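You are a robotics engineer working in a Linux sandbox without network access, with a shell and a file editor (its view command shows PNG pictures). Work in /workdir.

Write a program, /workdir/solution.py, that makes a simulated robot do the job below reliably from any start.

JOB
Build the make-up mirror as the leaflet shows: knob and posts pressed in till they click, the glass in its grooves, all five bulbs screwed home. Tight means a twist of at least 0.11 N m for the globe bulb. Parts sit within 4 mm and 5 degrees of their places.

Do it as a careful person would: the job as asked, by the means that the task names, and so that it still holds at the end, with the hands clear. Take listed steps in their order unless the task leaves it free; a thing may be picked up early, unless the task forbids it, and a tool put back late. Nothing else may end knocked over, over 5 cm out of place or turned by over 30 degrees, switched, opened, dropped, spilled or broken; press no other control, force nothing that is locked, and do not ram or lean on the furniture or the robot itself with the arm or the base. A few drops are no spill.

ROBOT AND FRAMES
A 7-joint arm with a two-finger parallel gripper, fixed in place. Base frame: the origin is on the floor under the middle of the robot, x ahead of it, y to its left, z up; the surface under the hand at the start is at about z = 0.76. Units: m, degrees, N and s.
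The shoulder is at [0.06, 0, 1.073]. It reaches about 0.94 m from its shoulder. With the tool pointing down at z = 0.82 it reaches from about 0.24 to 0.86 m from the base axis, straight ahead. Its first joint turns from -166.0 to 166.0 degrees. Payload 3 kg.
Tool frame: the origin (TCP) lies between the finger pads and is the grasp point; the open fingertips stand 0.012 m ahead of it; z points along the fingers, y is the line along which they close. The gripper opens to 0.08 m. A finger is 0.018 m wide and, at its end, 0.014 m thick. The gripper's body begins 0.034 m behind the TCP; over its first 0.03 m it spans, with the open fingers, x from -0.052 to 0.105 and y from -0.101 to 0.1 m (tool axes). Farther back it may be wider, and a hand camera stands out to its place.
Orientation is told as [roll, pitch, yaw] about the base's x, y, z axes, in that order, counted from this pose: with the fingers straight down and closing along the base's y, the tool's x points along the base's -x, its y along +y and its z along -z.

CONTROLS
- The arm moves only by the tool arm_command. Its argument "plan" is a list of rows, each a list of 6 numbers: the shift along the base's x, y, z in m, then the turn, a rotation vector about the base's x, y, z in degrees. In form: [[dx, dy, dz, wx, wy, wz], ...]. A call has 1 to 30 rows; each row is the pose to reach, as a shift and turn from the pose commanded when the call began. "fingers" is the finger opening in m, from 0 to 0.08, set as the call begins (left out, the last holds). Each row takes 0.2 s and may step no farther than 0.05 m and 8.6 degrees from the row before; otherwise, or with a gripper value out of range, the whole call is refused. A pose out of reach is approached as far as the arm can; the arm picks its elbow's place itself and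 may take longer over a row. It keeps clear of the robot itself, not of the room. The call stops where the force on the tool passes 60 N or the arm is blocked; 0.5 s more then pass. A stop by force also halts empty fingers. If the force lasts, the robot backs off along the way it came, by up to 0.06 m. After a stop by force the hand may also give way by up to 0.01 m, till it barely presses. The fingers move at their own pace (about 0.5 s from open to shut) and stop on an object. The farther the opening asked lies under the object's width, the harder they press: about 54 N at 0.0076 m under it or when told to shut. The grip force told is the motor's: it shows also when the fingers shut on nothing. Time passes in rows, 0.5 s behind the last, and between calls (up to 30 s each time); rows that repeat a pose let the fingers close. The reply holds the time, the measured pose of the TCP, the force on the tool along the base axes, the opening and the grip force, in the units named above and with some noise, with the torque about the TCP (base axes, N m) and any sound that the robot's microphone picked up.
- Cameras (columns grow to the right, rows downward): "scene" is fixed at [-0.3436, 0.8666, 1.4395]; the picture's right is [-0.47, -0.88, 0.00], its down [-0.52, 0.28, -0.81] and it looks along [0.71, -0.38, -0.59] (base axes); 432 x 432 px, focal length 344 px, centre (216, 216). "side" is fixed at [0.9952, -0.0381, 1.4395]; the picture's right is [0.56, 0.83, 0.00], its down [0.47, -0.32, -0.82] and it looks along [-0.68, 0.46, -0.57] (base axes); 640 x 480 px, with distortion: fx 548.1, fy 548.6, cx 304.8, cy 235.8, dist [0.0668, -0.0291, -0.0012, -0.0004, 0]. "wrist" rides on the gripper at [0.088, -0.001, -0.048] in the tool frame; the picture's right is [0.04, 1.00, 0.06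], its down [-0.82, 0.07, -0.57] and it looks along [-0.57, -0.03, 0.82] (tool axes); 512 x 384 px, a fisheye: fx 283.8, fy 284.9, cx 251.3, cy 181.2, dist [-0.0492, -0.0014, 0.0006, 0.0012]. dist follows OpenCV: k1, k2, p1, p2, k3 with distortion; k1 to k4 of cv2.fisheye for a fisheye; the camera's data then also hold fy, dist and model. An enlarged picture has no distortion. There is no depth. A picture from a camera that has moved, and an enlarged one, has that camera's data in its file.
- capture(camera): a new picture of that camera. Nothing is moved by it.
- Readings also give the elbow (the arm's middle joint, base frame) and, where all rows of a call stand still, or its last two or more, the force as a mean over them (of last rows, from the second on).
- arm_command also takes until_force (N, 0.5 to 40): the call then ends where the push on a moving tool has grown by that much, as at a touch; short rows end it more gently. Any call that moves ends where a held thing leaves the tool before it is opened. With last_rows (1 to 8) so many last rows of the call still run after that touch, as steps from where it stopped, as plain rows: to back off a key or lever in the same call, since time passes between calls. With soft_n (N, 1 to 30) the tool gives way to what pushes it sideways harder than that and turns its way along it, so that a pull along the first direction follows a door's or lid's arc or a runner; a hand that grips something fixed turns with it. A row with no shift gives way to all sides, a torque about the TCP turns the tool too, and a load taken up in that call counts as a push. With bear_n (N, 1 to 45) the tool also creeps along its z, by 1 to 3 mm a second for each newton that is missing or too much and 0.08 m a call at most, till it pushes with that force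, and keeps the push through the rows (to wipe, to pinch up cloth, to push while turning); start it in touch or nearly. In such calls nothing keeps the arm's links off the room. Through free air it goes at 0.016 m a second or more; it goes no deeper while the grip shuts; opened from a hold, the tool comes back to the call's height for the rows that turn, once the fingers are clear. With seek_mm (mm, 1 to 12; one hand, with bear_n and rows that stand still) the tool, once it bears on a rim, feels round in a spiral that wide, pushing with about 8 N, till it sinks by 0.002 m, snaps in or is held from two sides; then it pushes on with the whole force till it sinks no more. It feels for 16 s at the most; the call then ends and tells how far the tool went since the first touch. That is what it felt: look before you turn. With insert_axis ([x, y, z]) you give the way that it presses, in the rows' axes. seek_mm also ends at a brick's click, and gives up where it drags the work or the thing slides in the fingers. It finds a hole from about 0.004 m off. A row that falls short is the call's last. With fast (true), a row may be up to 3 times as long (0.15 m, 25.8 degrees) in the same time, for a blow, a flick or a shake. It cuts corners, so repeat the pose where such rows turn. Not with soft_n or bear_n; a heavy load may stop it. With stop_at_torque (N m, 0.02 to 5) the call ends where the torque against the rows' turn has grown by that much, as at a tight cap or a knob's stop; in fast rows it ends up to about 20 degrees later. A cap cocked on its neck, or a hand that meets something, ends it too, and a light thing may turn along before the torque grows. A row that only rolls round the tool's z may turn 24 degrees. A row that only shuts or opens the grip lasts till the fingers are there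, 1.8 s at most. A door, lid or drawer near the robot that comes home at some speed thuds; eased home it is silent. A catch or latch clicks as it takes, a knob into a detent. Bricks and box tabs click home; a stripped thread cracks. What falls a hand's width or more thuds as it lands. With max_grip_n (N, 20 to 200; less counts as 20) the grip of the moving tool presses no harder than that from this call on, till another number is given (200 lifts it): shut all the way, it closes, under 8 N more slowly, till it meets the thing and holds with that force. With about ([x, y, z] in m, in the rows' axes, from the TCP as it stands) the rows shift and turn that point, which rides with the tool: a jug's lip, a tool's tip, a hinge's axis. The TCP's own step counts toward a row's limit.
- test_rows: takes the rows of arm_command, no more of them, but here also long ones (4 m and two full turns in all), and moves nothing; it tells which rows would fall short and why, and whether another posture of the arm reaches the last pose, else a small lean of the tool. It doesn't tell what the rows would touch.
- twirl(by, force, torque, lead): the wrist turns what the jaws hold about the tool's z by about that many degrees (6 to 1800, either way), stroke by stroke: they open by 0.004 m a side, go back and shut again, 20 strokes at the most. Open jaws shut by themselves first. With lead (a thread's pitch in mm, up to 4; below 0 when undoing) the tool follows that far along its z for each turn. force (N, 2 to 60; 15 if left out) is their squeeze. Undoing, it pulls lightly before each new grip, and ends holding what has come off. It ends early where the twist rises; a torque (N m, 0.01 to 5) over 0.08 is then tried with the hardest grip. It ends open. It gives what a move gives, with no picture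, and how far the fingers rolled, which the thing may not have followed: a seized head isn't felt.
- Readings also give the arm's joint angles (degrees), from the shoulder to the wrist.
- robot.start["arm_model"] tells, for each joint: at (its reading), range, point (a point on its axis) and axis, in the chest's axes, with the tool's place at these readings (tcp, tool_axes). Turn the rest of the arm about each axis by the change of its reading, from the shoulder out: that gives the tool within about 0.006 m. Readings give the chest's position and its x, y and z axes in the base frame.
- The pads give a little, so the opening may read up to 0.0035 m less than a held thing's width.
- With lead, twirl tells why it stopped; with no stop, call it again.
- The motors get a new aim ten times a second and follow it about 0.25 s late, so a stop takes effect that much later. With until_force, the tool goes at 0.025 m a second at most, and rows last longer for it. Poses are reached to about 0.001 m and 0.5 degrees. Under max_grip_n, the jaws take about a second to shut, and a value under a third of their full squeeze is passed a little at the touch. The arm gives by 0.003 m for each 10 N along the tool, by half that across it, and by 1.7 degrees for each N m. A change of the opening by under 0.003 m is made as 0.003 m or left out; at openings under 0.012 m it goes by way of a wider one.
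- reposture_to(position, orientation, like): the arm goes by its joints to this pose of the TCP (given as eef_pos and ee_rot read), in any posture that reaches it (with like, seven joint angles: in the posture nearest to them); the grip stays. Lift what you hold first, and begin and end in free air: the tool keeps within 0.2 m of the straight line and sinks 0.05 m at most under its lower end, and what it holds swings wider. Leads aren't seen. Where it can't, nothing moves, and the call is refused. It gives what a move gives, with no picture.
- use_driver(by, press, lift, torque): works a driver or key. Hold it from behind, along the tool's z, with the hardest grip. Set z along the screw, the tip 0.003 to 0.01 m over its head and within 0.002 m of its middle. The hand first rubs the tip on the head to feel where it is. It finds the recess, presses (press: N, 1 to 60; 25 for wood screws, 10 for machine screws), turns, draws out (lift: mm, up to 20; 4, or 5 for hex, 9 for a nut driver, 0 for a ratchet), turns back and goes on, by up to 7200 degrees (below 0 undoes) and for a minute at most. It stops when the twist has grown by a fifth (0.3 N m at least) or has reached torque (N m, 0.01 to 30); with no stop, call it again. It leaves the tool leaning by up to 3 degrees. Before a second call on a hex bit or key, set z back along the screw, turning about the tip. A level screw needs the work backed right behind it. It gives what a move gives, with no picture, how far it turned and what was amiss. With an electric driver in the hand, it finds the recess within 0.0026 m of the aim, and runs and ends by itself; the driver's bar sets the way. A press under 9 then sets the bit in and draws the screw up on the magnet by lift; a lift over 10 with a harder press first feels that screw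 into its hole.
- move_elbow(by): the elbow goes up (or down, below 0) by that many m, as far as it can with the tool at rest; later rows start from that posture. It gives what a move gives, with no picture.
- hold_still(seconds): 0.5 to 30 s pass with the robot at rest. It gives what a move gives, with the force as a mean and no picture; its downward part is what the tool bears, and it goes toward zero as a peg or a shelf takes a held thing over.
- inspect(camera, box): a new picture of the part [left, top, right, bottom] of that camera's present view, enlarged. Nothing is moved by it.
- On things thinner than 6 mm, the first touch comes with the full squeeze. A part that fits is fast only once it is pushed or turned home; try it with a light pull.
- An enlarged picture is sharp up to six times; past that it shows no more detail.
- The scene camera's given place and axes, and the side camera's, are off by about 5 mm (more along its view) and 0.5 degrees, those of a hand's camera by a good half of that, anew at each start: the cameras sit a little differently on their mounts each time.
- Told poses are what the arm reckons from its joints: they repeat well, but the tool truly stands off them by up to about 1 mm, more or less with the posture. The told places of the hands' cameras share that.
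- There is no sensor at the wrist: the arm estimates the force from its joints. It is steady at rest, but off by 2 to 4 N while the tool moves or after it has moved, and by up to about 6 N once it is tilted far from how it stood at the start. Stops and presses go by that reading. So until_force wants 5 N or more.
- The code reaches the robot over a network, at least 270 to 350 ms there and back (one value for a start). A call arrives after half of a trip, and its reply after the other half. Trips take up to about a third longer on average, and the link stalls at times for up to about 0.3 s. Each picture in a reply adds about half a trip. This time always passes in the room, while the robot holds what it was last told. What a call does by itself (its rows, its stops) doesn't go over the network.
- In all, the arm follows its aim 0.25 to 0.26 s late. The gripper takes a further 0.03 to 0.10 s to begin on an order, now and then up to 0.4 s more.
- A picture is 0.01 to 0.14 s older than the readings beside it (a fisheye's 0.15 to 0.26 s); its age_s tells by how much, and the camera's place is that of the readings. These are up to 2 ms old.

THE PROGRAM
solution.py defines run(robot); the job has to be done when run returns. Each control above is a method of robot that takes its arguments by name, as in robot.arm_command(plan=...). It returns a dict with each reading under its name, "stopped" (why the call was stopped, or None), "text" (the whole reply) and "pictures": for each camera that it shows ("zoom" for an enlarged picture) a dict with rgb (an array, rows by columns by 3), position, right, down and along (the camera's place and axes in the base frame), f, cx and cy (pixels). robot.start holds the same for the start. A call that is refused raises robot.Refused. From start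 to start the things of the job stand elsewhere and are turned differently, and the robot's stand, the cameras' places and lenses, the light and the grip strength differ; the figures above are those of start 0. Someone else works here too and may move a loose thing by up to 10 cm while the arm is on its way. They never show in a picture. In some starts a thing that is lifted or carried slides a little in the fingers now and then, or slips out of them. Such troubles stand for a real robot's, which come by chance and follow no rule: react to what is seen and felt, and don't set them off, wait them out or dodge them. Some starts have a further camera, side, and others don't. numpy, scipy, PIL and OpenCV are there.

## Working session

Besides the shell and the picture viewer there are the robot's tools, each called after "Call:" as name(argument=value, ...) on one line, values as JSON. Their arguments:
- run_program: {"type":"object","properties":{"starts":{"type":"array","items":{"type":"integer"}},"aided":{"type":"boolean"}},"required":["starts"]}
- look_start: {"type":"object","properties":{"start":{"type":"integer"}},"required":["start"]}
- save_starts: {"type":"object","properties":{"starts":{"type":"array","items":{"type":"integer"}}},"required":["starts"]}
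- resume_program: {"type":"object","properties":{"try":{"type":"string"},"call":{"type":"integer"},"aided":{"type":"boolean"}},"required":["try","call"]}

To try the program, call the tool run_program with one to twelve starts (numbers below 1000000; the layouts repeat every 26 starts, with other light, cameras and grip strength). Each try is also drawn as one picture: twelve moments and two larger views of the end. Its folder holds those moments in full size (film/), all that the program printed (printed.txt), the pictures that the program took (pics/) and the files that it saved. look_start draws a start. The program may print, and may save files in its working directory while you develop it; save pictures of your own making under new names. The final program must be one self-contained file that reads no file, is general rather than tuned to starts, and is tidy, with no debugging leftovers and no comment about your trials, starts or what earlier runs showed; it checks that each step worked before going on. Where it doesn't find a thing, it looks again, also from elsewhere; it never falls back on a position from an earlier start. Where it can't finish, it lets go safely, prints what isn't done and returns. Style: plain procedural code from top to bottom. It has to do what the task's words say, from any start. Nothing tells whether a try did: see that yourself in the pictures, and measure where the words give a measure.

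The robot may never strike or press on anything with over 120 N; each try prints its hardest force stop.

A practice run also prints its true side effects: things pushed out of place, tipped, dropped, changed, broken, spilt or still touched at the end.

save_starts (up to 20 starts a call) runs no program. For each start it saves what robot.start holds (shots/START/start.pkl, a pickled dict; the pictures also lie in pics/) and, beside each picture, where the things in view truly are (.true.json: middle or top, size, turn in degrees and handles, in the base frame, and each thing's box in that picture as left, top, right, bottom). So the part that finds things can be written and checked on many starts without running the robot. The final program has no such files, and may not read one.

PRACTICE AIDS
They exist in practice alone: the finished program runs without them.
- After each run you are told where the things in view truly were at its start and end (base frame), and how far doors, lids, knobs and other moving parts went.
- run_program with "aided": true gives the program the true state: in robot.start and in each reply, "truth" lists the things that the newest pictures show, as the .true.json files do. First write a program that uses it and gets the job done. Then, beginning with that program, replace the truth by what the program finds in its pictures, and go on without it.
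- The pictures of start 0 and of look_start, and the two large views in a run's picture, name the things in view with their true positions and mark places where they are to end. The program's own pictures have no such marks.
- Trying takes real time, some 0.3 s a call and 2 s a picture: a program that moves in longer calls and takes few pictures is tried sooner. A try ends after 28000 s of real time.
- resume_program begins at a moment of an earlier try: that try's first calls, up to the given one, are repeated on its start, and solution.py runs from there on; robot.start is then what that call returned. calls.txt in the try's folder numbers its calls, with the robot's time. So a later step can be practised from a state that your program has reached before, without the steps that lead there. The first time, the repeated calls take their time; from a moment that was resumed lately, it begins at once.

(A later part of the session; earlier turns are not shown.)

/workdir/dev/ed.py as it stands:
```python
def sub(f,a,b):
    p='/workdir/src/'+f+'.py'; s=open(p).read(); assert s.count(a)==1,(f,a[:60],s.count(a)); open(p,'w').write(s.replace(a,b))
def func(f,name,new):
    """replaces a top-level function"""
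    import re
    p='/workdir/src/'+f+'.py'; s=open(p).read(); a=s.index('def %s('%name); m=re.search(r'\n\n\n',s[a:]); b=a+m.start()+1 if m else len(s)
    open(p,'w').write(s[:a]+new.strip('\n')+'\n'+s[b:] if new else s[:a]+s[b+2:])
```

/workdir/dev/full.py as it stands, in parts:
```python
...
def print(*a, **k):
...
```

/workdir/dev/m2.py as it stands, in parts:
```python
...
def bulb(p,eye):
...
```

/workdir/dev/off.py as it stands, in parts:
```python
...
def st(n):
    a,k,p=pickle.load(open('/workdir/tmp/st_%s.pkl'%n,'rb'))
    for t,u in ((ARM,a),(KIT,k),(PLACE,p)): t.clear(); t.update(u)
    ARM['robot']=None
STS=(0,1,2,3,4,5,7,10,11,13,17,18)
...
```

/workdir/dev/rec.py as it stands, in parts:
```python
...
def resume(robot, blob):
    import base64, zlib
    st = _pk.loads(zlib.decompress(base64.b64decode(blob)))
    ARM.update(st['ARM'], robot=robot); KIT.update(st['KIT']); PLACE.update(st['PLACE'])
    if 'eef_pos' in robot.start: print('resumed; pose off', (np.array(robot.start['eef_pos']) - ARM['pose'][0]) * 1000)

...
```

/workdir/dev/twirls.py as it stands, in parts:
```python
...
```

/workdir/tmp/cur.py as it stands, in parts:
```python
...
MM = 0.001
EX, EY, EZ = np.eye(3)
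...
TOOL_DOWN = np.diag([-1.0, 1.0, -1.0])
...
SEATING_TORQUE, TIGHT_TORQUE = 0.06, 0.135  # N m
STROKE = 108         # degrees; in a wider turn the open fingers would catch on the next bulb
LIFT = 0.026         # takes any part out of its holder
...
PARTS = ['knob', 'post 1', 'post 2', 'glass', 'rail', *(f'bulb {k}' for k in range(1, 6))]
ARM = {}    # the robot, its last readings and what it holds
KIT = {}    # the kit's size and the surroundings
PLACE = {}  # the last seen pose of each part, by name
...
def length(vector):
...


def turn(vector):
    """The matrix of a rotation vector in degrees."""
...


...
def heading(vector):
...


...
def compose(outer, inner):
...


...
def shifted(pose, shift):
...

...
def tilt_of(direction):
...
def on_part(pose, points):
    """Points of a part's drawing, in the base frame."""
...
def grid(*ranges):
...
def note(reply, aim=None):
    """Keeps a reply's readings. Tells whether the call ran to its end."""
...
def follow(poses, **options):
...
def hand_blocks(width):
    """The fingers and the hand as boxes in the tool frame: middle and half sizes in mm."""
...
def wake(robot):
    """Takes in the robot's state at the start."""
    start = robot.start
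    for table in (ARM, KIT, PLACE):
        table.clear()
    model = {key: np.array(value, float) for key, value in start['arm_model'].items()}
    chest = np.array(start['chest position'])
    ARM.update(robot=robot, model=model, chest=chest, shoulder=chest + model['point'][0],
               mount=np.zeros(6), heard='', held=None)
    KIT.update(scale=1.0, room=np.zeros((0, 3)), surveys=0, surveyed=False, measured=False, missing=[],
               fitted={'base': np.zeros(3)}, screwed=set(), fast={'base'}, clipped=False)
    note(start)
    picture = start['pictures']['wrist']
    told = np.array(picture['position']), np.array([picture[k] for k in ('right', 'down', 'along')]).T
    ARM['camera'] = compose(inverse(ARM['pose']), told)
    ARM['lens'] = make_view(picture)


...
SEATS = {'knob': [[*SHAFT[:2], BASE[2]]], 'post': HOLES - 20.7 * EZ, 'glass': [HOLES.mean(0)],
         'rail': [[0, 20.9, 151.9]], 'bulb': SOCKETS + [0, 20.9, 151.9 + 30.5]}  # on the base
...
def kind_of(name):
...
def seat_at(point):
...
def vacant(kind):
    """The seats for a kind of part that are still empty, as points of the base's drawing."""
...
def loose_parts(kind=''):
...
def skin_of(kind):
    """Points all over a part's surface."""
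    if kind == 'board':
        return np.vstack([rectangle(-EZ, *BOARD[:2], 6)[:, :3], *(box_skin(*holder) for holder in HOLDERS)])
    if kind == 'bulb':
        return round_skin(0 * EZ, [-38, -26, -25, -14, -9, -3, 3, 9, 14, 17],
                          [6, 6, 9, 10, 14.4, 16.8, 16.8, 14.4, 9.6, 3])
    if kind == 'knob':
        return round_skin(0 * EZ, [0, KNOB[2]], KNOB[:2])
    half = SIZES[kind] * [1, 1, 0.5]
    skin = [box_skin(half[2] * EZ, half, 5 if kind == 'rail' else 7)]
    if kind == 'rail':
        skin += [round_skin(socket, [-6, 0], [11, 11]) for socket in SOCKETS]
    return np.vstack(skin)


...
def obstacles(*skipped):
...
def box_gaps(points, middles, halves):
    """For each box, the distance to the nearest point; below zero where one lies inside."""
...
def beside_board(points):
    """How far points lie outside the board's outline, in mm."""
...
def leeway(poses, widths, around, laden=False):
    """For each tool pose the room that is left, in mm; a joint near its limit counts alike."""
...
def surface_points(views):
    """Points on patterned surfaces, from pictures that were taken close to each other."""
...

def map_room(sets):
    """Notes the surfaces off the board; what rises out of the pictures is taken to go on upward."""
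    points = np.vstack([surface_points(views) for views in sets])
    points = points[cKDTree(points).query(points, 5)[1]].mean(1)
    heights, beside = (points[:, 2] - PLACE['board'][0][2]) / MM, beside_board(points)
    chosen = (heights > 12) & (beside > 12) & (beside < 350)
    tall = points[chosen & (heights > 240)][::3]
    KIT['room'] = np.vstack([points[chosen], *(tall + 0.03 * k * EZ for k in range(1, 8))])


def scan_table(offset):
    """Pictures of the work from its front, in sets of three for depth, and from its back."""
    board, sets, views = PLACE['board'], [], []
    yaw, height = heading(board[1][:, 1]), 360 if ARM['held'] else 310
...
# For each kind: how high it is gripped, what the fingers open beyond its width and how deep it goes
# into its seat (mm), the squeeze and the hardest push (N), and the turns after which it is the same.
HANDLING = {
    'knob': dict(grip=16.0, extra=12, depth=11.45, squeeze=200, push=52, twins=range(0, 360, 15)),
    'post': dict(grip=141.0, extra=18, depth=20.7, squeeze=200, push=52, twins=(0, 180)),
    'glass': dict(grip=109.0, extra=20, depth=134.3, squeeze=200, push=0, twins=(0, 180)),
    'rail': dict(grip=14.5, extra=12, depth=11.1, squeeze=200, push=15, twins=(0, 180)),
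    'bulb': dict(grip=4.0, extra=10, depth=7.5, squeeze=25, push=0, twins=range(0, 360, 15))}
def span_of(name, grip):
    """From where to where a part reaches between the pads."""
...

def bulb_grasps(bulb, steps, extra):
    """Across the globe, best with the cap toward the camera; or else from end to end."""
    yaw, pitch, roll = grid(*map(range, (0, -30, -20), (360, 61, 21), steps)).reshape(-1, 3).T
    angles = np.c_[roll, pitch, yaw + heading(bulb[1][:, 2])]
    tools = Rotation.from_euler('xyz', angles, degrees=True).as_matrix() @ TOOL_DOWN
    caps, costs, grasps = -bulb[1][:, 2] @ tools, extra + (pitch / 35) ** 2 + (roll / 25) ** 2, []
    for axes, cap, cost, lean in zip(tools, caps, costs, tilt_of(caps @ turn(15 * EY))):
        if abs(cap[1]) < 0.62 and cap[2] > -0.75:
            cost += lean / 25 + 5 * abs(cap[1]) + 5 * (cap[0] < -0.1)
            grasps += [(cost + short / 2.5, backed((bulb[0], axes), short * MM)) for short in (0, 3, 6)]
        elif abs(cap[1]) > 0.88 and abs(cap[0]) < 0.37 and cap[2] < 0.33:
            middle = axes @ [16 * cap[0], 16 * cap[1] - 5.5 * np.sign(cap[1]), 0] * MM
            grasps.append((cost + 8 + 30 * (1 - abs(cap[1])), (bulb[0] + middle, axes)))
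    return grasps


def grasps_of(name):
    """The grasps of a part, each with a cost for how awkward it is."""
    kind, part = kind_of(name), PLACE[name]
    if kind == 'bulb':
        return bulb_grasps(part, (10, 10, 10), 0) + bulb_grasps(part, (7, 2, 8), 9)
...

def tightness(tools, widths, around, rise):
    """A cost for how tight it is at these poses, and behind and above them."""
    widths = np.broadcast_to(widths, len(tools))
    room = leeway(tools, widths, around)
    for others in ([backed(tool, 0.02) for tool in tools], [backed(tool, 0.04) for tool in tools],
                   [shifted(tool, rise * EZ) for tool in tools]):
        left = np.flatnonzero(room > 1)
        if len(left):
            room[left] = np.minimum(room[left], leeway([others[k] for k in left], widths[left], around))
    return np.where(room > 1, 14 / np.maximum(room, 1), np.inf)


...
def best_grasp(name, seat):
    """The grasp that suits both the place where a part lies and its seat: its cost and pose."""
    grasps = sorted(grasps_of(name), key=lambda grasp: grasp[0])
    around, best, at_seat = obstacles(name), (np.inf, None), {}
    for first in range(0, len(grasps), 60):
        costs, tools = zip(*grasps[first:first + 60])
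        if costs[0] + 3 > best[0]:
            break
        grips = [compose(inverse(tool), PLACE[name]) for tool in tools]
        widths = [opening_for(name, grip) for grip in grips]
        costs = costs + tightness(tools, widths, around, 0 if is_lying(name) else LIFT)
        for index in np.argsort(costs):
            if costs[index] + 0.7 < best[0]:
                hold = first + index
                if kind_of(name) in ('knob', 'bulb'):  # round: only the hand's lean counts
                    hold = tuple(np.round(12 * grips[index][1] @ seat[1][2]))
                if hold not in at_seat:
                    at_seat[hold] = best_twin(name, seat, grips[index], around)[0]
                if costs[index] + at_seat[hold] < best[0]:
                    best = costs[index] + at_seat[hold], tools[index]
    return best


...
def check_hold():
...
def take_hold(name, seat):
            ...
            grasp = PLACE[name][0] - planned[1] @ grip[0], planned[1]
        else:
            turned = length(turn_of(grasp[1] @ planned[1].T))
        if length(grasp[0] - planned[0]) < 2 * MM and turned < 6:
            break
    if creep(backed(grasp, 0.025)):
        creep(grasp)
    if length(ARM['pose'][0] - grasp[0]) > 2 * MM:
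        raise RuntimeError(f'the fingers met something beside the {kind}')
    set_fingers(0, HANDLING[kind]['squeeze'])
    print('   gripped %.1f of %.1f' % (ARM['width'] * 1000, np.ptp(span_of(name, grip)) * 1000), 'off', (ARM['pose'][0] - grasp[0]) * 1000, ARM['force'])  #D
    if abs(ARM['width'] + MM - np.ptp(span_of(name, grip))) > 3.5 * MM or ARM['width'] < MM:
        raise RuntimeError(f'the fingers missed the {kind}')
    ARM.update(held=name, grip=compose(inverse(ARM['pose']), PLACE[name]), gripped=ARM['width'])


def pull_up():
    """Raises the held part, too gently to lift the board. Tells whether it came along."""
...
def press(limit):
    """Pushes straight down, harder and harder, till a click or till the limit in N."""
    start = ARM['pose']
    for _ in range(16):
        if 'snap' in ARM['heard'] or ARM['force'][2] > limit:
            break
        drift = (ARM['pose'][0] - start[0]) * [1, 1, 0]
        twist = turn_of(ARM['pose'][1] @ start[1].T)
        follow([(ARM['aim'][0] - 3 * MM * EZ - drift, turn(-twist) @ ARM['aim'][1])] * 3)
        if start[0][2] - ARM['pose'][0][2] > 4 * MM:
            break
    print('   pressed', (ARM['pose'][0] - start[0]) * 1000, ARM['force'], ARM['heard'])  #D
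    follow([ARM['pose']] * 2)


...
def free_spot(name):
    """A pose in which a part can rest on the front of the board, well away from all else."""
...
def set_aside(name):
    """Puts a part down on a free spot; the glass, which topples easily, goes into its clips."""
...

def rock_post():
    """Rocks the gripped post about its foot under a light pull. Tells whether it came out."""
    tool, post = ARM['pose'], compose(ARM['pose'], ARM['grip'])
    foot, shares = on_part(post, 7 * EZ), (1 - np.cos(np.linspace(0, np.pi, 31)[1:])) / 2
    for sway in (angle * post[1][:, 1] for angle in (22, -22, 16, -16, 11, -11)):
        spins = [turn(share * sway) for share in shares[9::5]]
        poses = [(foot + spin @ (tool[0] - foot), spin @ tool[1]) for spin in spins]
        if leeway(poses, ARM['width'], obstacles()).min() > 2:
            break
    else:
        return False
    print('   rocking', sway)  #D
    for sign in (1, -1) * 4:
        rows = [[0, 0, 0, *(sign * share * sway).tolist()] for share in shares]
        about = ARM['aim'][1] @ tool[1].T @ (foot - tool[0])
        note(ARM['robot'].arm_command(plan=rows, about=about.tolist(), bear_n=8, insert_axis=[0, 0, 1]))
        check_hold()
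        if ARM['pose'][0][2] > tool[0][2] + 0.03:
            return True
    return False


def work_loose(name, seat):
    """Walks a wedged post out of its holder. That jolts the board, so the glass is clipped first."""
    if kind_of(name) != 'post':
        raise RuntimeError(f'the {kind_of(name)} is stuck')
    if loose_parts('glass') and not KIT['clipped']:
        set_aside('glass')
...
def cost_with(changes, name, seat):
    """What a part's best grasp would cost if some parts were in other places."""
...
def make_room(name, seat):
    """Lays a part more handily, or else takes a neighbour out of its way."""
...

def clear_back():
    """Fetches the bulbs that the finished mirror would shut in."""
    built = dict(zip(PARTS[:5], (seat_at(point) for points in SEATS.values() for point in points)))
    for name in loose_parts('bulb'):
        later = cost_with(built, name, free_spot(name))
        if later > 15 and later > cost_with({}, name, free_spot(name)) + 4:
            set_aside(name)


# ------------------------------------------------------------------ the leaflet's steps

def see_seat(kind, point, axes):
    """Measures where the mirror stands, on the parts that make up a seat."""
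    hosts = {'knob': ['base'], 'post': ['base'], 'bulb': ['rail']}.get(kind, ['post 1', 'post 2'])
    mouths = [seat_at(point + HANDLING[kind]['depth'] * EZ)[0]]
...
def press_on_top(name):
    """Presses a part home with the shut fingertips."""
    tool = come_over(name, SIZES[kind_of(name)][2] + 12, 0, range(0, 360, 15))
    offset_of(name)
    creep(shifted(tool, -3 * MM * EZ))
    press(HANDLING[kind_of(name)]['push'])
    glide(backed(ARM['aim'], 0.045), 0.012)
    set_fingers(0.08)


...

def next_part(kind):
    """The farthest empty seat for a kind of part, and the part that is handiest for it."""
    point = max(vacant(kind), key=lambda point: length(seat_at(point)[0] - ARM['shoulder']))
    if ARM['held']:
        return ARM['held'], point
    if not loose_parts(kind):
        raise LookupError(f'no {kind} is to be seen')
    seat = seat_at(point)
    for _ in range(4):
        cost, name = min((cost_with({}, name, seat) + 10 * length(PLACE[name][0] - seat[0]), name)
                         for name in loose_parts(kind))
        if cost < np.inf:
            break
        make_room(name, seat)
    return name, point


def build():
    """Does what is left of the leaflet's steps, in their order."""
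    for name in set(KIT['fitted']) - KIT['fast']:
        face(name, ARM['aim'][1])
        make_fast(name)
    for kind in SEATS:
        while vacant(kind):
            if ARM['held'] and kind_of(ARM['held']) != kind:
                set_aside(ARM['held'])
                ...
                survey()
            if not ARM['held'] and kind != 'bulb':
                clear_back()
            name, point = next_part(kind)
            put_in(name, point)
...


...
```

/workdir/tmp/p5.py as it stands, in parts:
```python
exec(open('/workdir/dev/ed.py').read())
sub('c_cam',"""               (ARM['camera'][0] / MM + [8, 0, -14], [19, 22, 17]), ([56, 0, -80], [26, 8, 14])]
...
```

```bash
cd /workdir
cat > tmp/e.py <<'EOF'
exec(open('/workdir/dev/ed.py').read())
# pressing
sub('a_head',"STROKE = 108 ","HARDEST_PUSH = 52    # N\nSTROKE = 108 ")
sub('h_hand',"depth=11.45, squeeze=200, push=52","depth=11.45, squeeze=200, push=22")
sub('h_hand',"depth=20.7, squeeze=200, push=52","depth=20.7, squeeze=200, push=45")
sub('h_hand',"the squeeze and the hardest push (N)","the squeeze and the push in that grip (N)")
sub('j_steps',"    press(HANDLING[kind_of(name)]['push'])\n    glide","    press(HARDEST_PUSH)\n    glide")
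sub('h_hand',"""        follow([(ARM['aim'][0] - 3 * MM * EZ - drift, turn(-twist) @ ARM['aim'][1])] * 3)
        if start[0][2] - ARM['pose'][0][2] > 4 * MM:""","""        upright = ARM['aim'][0] - drift, turn(-twist) @ ARM['aim'][1]
        follow([shifted(upright, -deeper * MM * EZ) for deeper in (0.7, 1.4, 2, 2.5, 2.5)])
        if start[0][2] - ARM['pose'][0][2] > 2.8 * MM:""")
sub('h_hand',"for _ in range(16):\n        if 'snap'","for _ in range(20):\n        if 'snap'")
# headroom
func('g_find','map_room','''
def map_room(sets):
    """Notes the surfaces off the board. What rises out of the pictures is taken to go on upward,
    and the unseen space high up behind the board counts as occupied."""
    points = np.vstack([surface_points(views) for views in sets])
    points = points[cKDTree(points).query(points, 5)[1]].mean(1)
    heights, beside = (points[:, 2] - PLACE['board'][0][2]) / MM, beside_board(points)
    chosen = (heights > 12) & (beside > 12) & (beside < 350)
    tall = points[chosen & (heights > 240)][::3]
    unseen = grid(range(-600, 801, 30), range(240, 361, 40), range(620, 801, 30)).reshape(-1, 3)
    KIT['room'] = np.vstack([points[chosen], *(tall + 0.03 * k * EZ for k in range(1, 8)),
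                             on_part(PLACE['board'], unseen)])
''')
# grasps
func('h_hand','bulb_grasps','''
def bulb_grasps(bulb, steps, extra):
    """Across the globe, best with the cap toward the camera; or else from end to end."""
    yaw, pitch, roll = grid(*map(range, (0, -30, -20), (360, 61, 21), steps)).reshape(-1, 3).T
    angles = np.c_[roll, pitch, yaw + heading(bulb[1][:, 2])]
    tools = Rotation.from_euler('xyz', angles, degrees=True).as_matrix() @ TOOL_DOWN
    caps, costs, grasps = -bulb[1][:, 2] @ tools, extra + (pitch / 35) ** 2 + (roll / 25) ** 2, []
    fingertips = hand_blocks(0.044)[[0, 3]].swapaxes(0, 1)
    for axes, cap, cost, lean in zip(tools, caps, costs, tilt_of(caps @ turn(15 * EY))):
        if abs(cap[1]) < 0.75 and cap[2] > -0.75:
            aside = 4 * np.sign(cap[0]) * (abs(cap[1]) > 0.6)  # keeps the fingers off the neck
            cost += lean / 25 + 5 * abs(cap[1]) + 5 * (cap[0] < -0.1) + abs(aside)
            for globe in np.array([[aside, 0, short] for short in (0, 3, 6)]):
                if box_gaps(globe + np.outer([14, 19, 25], cap), *fingertips).min() > 10:
                    grasps.append((cost + globe[2] / 2.5, (bulb[0] - axes @ globe * MM, axes)))
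        elif abs(cap[1]) > 0.88 and abs(cap[0]) < 0.37 and cap[2] < 0.33:
            middle = axes @ [16 * cap[0], 16 * cap[1] - 5.5 * np.sign(cap[1]), 0] * MM
            grasps.append((cost + 8 + 30 * (1 - abs(cap[1])), (bulb[0] + middle, axes)))
    return grasps
''')
sub('h_hand','''def tightness(''','''def failures_at(tool):
    """How often the fingers have met something in a grasp like this one."""
    return sum(length(tool[0] - other[0]) < 0.015 and abs(tool[1][:, 1] @ other[1][:, 1]) > 0.91
               for other in KIT['failed'])


def tightness(''')
sub('h_hand',"""    grasps = sorted(grasps_of(name), key=lambda grasp: grasp[0])
""","""    grasps = [(cost + 8 * failures_at(tool), tool) for cost, tool in grasps_of(name)]
    grasps.sort(key=lambda grasp: grasp[0])
""")
sub('h_hand',"""        raise RuntimeError(f'the fingers met something beside the {kind}')""","""        KIT['failed'].append(grasp)
        raise RuntimeError(f'the fingers met something beside the {kind}')""")
sub('h_hand',"""    if abs(ARM['width'] + MM - np.ptp(span_of(name, grip))) > 3.5 * MM or ARM['width'] < MM:""",
"""    width = np.ptp(span_of(name, grip))
    if abs(ARM['width'] + MM - width) > max(3.5 * MM, 0.16 * width) or ARM['width'] < MM:""")
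sub('c_cam',"fast={'base'}, clipped=False)","fast={'base'}, clipped=False, failed=[])")
# fetching
func('i_room','clear_back','''
def clear_back():
    """Fetches the bulbs that the finished mirror would shut in. Gives those that have to wait."""
    built = dict(zip(PARTS[:5], (seat_at(point) for points in SEATS.values() for point in points)))
    waiting = []
    for name in loose_parts('bulb'):
        later = cost_with(built, name, free_spot(name))
        now = cost_with({}, name, free_spot(name)) if later > 15 else later
        if now == np.inf or now > 20 and len(vacant('post')) == 2:
            waiting.append(name)
        elif later > now + 4:
            set_aside(name)
    return waiting
''')
func('k_run','next_part','''
def next_part(kind, waiting):
    """The farthest empty seat for a kind of part, and the part that is handiest for it.
    Where a bulb waits to be fetched, the part is taken from near it to the seat far from it."""
    focus = PLACE[waiting[0]][0] if waiting else ARM['shoulder']
    point = max(vacant(kind), key=lambda point: length(seat_at(point)[0] - focus))
    if ARM['held']:
        return ARM['held'], point
    if not loose_parts(kind):
        raise LookupError(f'no {kind} is to be seen')
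    seat = seat_at(point)
    near = focus if waiting else seat[0]
    for _ in range(4):
        cost, name = min((cost_with({}, name, seat) + 10 * length(PLACE[name][0] - near), name)
                         for name in loose_parts(kind))
        if cost < np.inf:
            break
        make_room(name, seat)
    return name, point
''')
sub('k_run',"""            if not ARM['held'] and kind != 'bulb':
                clear_back()
            name, point = next_part(kind)""","""            waiting = clear_back() if kind in ('post', 'glass', 'rail') and not ARM['held'] else []
            name, point = next_part(kind, waiting)""")
# rocking
func('i_room','rock_post','''
def rock_post():
    """Rocks the gripped post about its foot, under a pull that is too light to lift the board.
    Tells whether it came out."""
    tool, post, idle = ARM['pose'], compose(ARM['pose'], ARM['grip']), ARM['force'][2]
    foot, shares = on_part(post, 7 * EZ), (1 - np.cos(np.linspace(0, np.pi, 31)[1:])) / 2
    for sway in (angle * post[1][:, 1] for angle in (22, -22, 16, -16, 11, -11)):
        spins = [turn(share * sway) for share in shares[9::5]]
        poses = [(foot + spin @ (tool[0] - foot), spin @ tool[1]) for spin in spins]
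        if leeway(poses, ARM['width'], obstacles()).min() > 2:
            break
    else:
        return False
    print('   rocking', sway, idle)  #D
    for _ in range(5):
        for sign in (1, -1):
            pull = idle - ARM['force'][2]
            follow([shifted(ARM['aim'], 0.3 * MM * (11 - pull) * EZ)])
            rows = [[0, 0, share * MM, *(sign * share * sway).tolist()] for share in shares]
            about = ARM['aim'][1] @ tool[1].T @ (foot - tool[0])
            note(ARM['robot'].arm_command(plan=rows, about=about.tolist()))
            print('     rock', (ARM['pose'][0] - tool[0]) * 1000, ARM['force'])  #D
            check_hold()
        if idle - ARM['force'][2] < 5 and ARM['pose'][0][2] > tool[0][2] + 4 * MM:
            return pull_up()
    return False
''')
sub('g_find',"""    if kind == 'bulb':
        drawing, heights, play = globe_edges""","""    if kind == 'post':  # it may stick part way up in its holder
        heights, play = [0, 8], [4, 4, 2, 0, 0, 5]
    if kind == 'bulb':
        drawing, heights, play = globe_edges""")
EOF
python tmp/e.py; cat dev/resume.py; cat dev/tail.py; grep "==" runs/030_start9/dev.txt | sed 's/.*==/==/' | sed -n 10,16p; sed -i "s/    ARM\['robot'\]=None$/    ARM['robot']=None; KIT.setdefault('failed',[])/" dev/off.py; sed -i "s/KIT.update(st\['KIT'\]); PLACE.update(st\['PLACE'\])$/KIT.update(st['KIT']); PLACE.update(st['PLACE']); KIT.setdefault('failed', [])/" dev/rec.py
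```

```text
# usage: python dev/resume.py runs/012_start0 CALL 'python statements'   -> builds solution.py
import sys,zlib,base64,os
d,n,code=sys.argv[1:4]
blob=base64.b64encode(zlib.compress(open(f'/workdir/{d}/ck_{n}.pkl','rb').read())).decode()
body=''.join('        '+l+'\n' for l in code.split('\n'))
open('/workdir/tmp/x.py','w').write(f"SNAP=1\nCALL0={n}\nBLOB='{blob}'\ndef run(robot):\n    robot=Rec(robot)\n    resume(robot,BLOB)\n    try:\n{body}    finally:\n        robot.save()\n")
os.system('cd /workdir && python dev/build.py dev/rec.py tmp/x.py')
import pickle,sys,numpy as np
np.set_printoptions(precision=1,suppress=True,linewidth=200)
st,log=pickle.load(open(sys.argv[1]+'/log.pkl','rb'))
a=int(sys.argv[2]); b=int(sys.argv[3]) if len(sys.argv)>3 else None
for i,(n,k,o) in list(enumerate(log))[a:b]:
    k=dict(k); pl=k.pop('plan',None)
    if pl: k['rows']=len(pl); k['to']=np.array(pl[-1])*[1e3,1e3,1e3,1,1,1]
    s=' '.join('%s=%s'%x for x in k.items())
    if 'eef_pos' in o: print(i+1,n[:5],s,'| t%.0f'%o['time_s'],np.array(o['eef_pos'])*1e3,o['ee_rot'],'F',o['ft_force'],'w%.1f'%(o['width']*1e3),o['stopped'] or '',o.get('heard',''))
    else: print(i+1,n,s)
== rail held: call 236, t 526, real 1170
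== rail fast: call 260, t 565, real 1229
== bulb 2 held: call 280, t 622, real 1289
== bulb 2 in socket: call 307, t 672, real 1335
== bulb 2 fast: call 335, t 825, real 1472
== bulb 4 held: call 349, t 871, real 1543
== bulb 4 in socket: call 372, t 908, real 1585
```

```bash
cd /workdir && wc src/*.py && ls runs | tail -30
```

```text
  101   409  2992 src/a_head.py
  122   686  5792 src/b_arm.py
  113   604  5241 src/c_cam.py
  228  1433 10025 src/d_parts.py
   87   645  4575 src/e_fit.py
  130   896  6826 src/f_move.py
  298  2015 15859 src/g_find.py
  348  2146 16775 src/h_hand.py
  135   785  6273 src/i_room.py
  148   836  6930 src/j_steps.py
   92   402  3692 src/k_run.py
 1802 10857 84980 total
027_start1
027_start10
027_start11
027_start12
027_start14
027_start18
027_start4
027_start5
027_start6
027_start7
027_start8
027_start9
028_start10
029_start10
030_start1
030_start10
030_start11
030_start13
030_start14
030_start15
030_start16
030_start17
030_start8
030_start9
031_start0
031_start15
031_start16
031_start17
031_start2
031_start3
```

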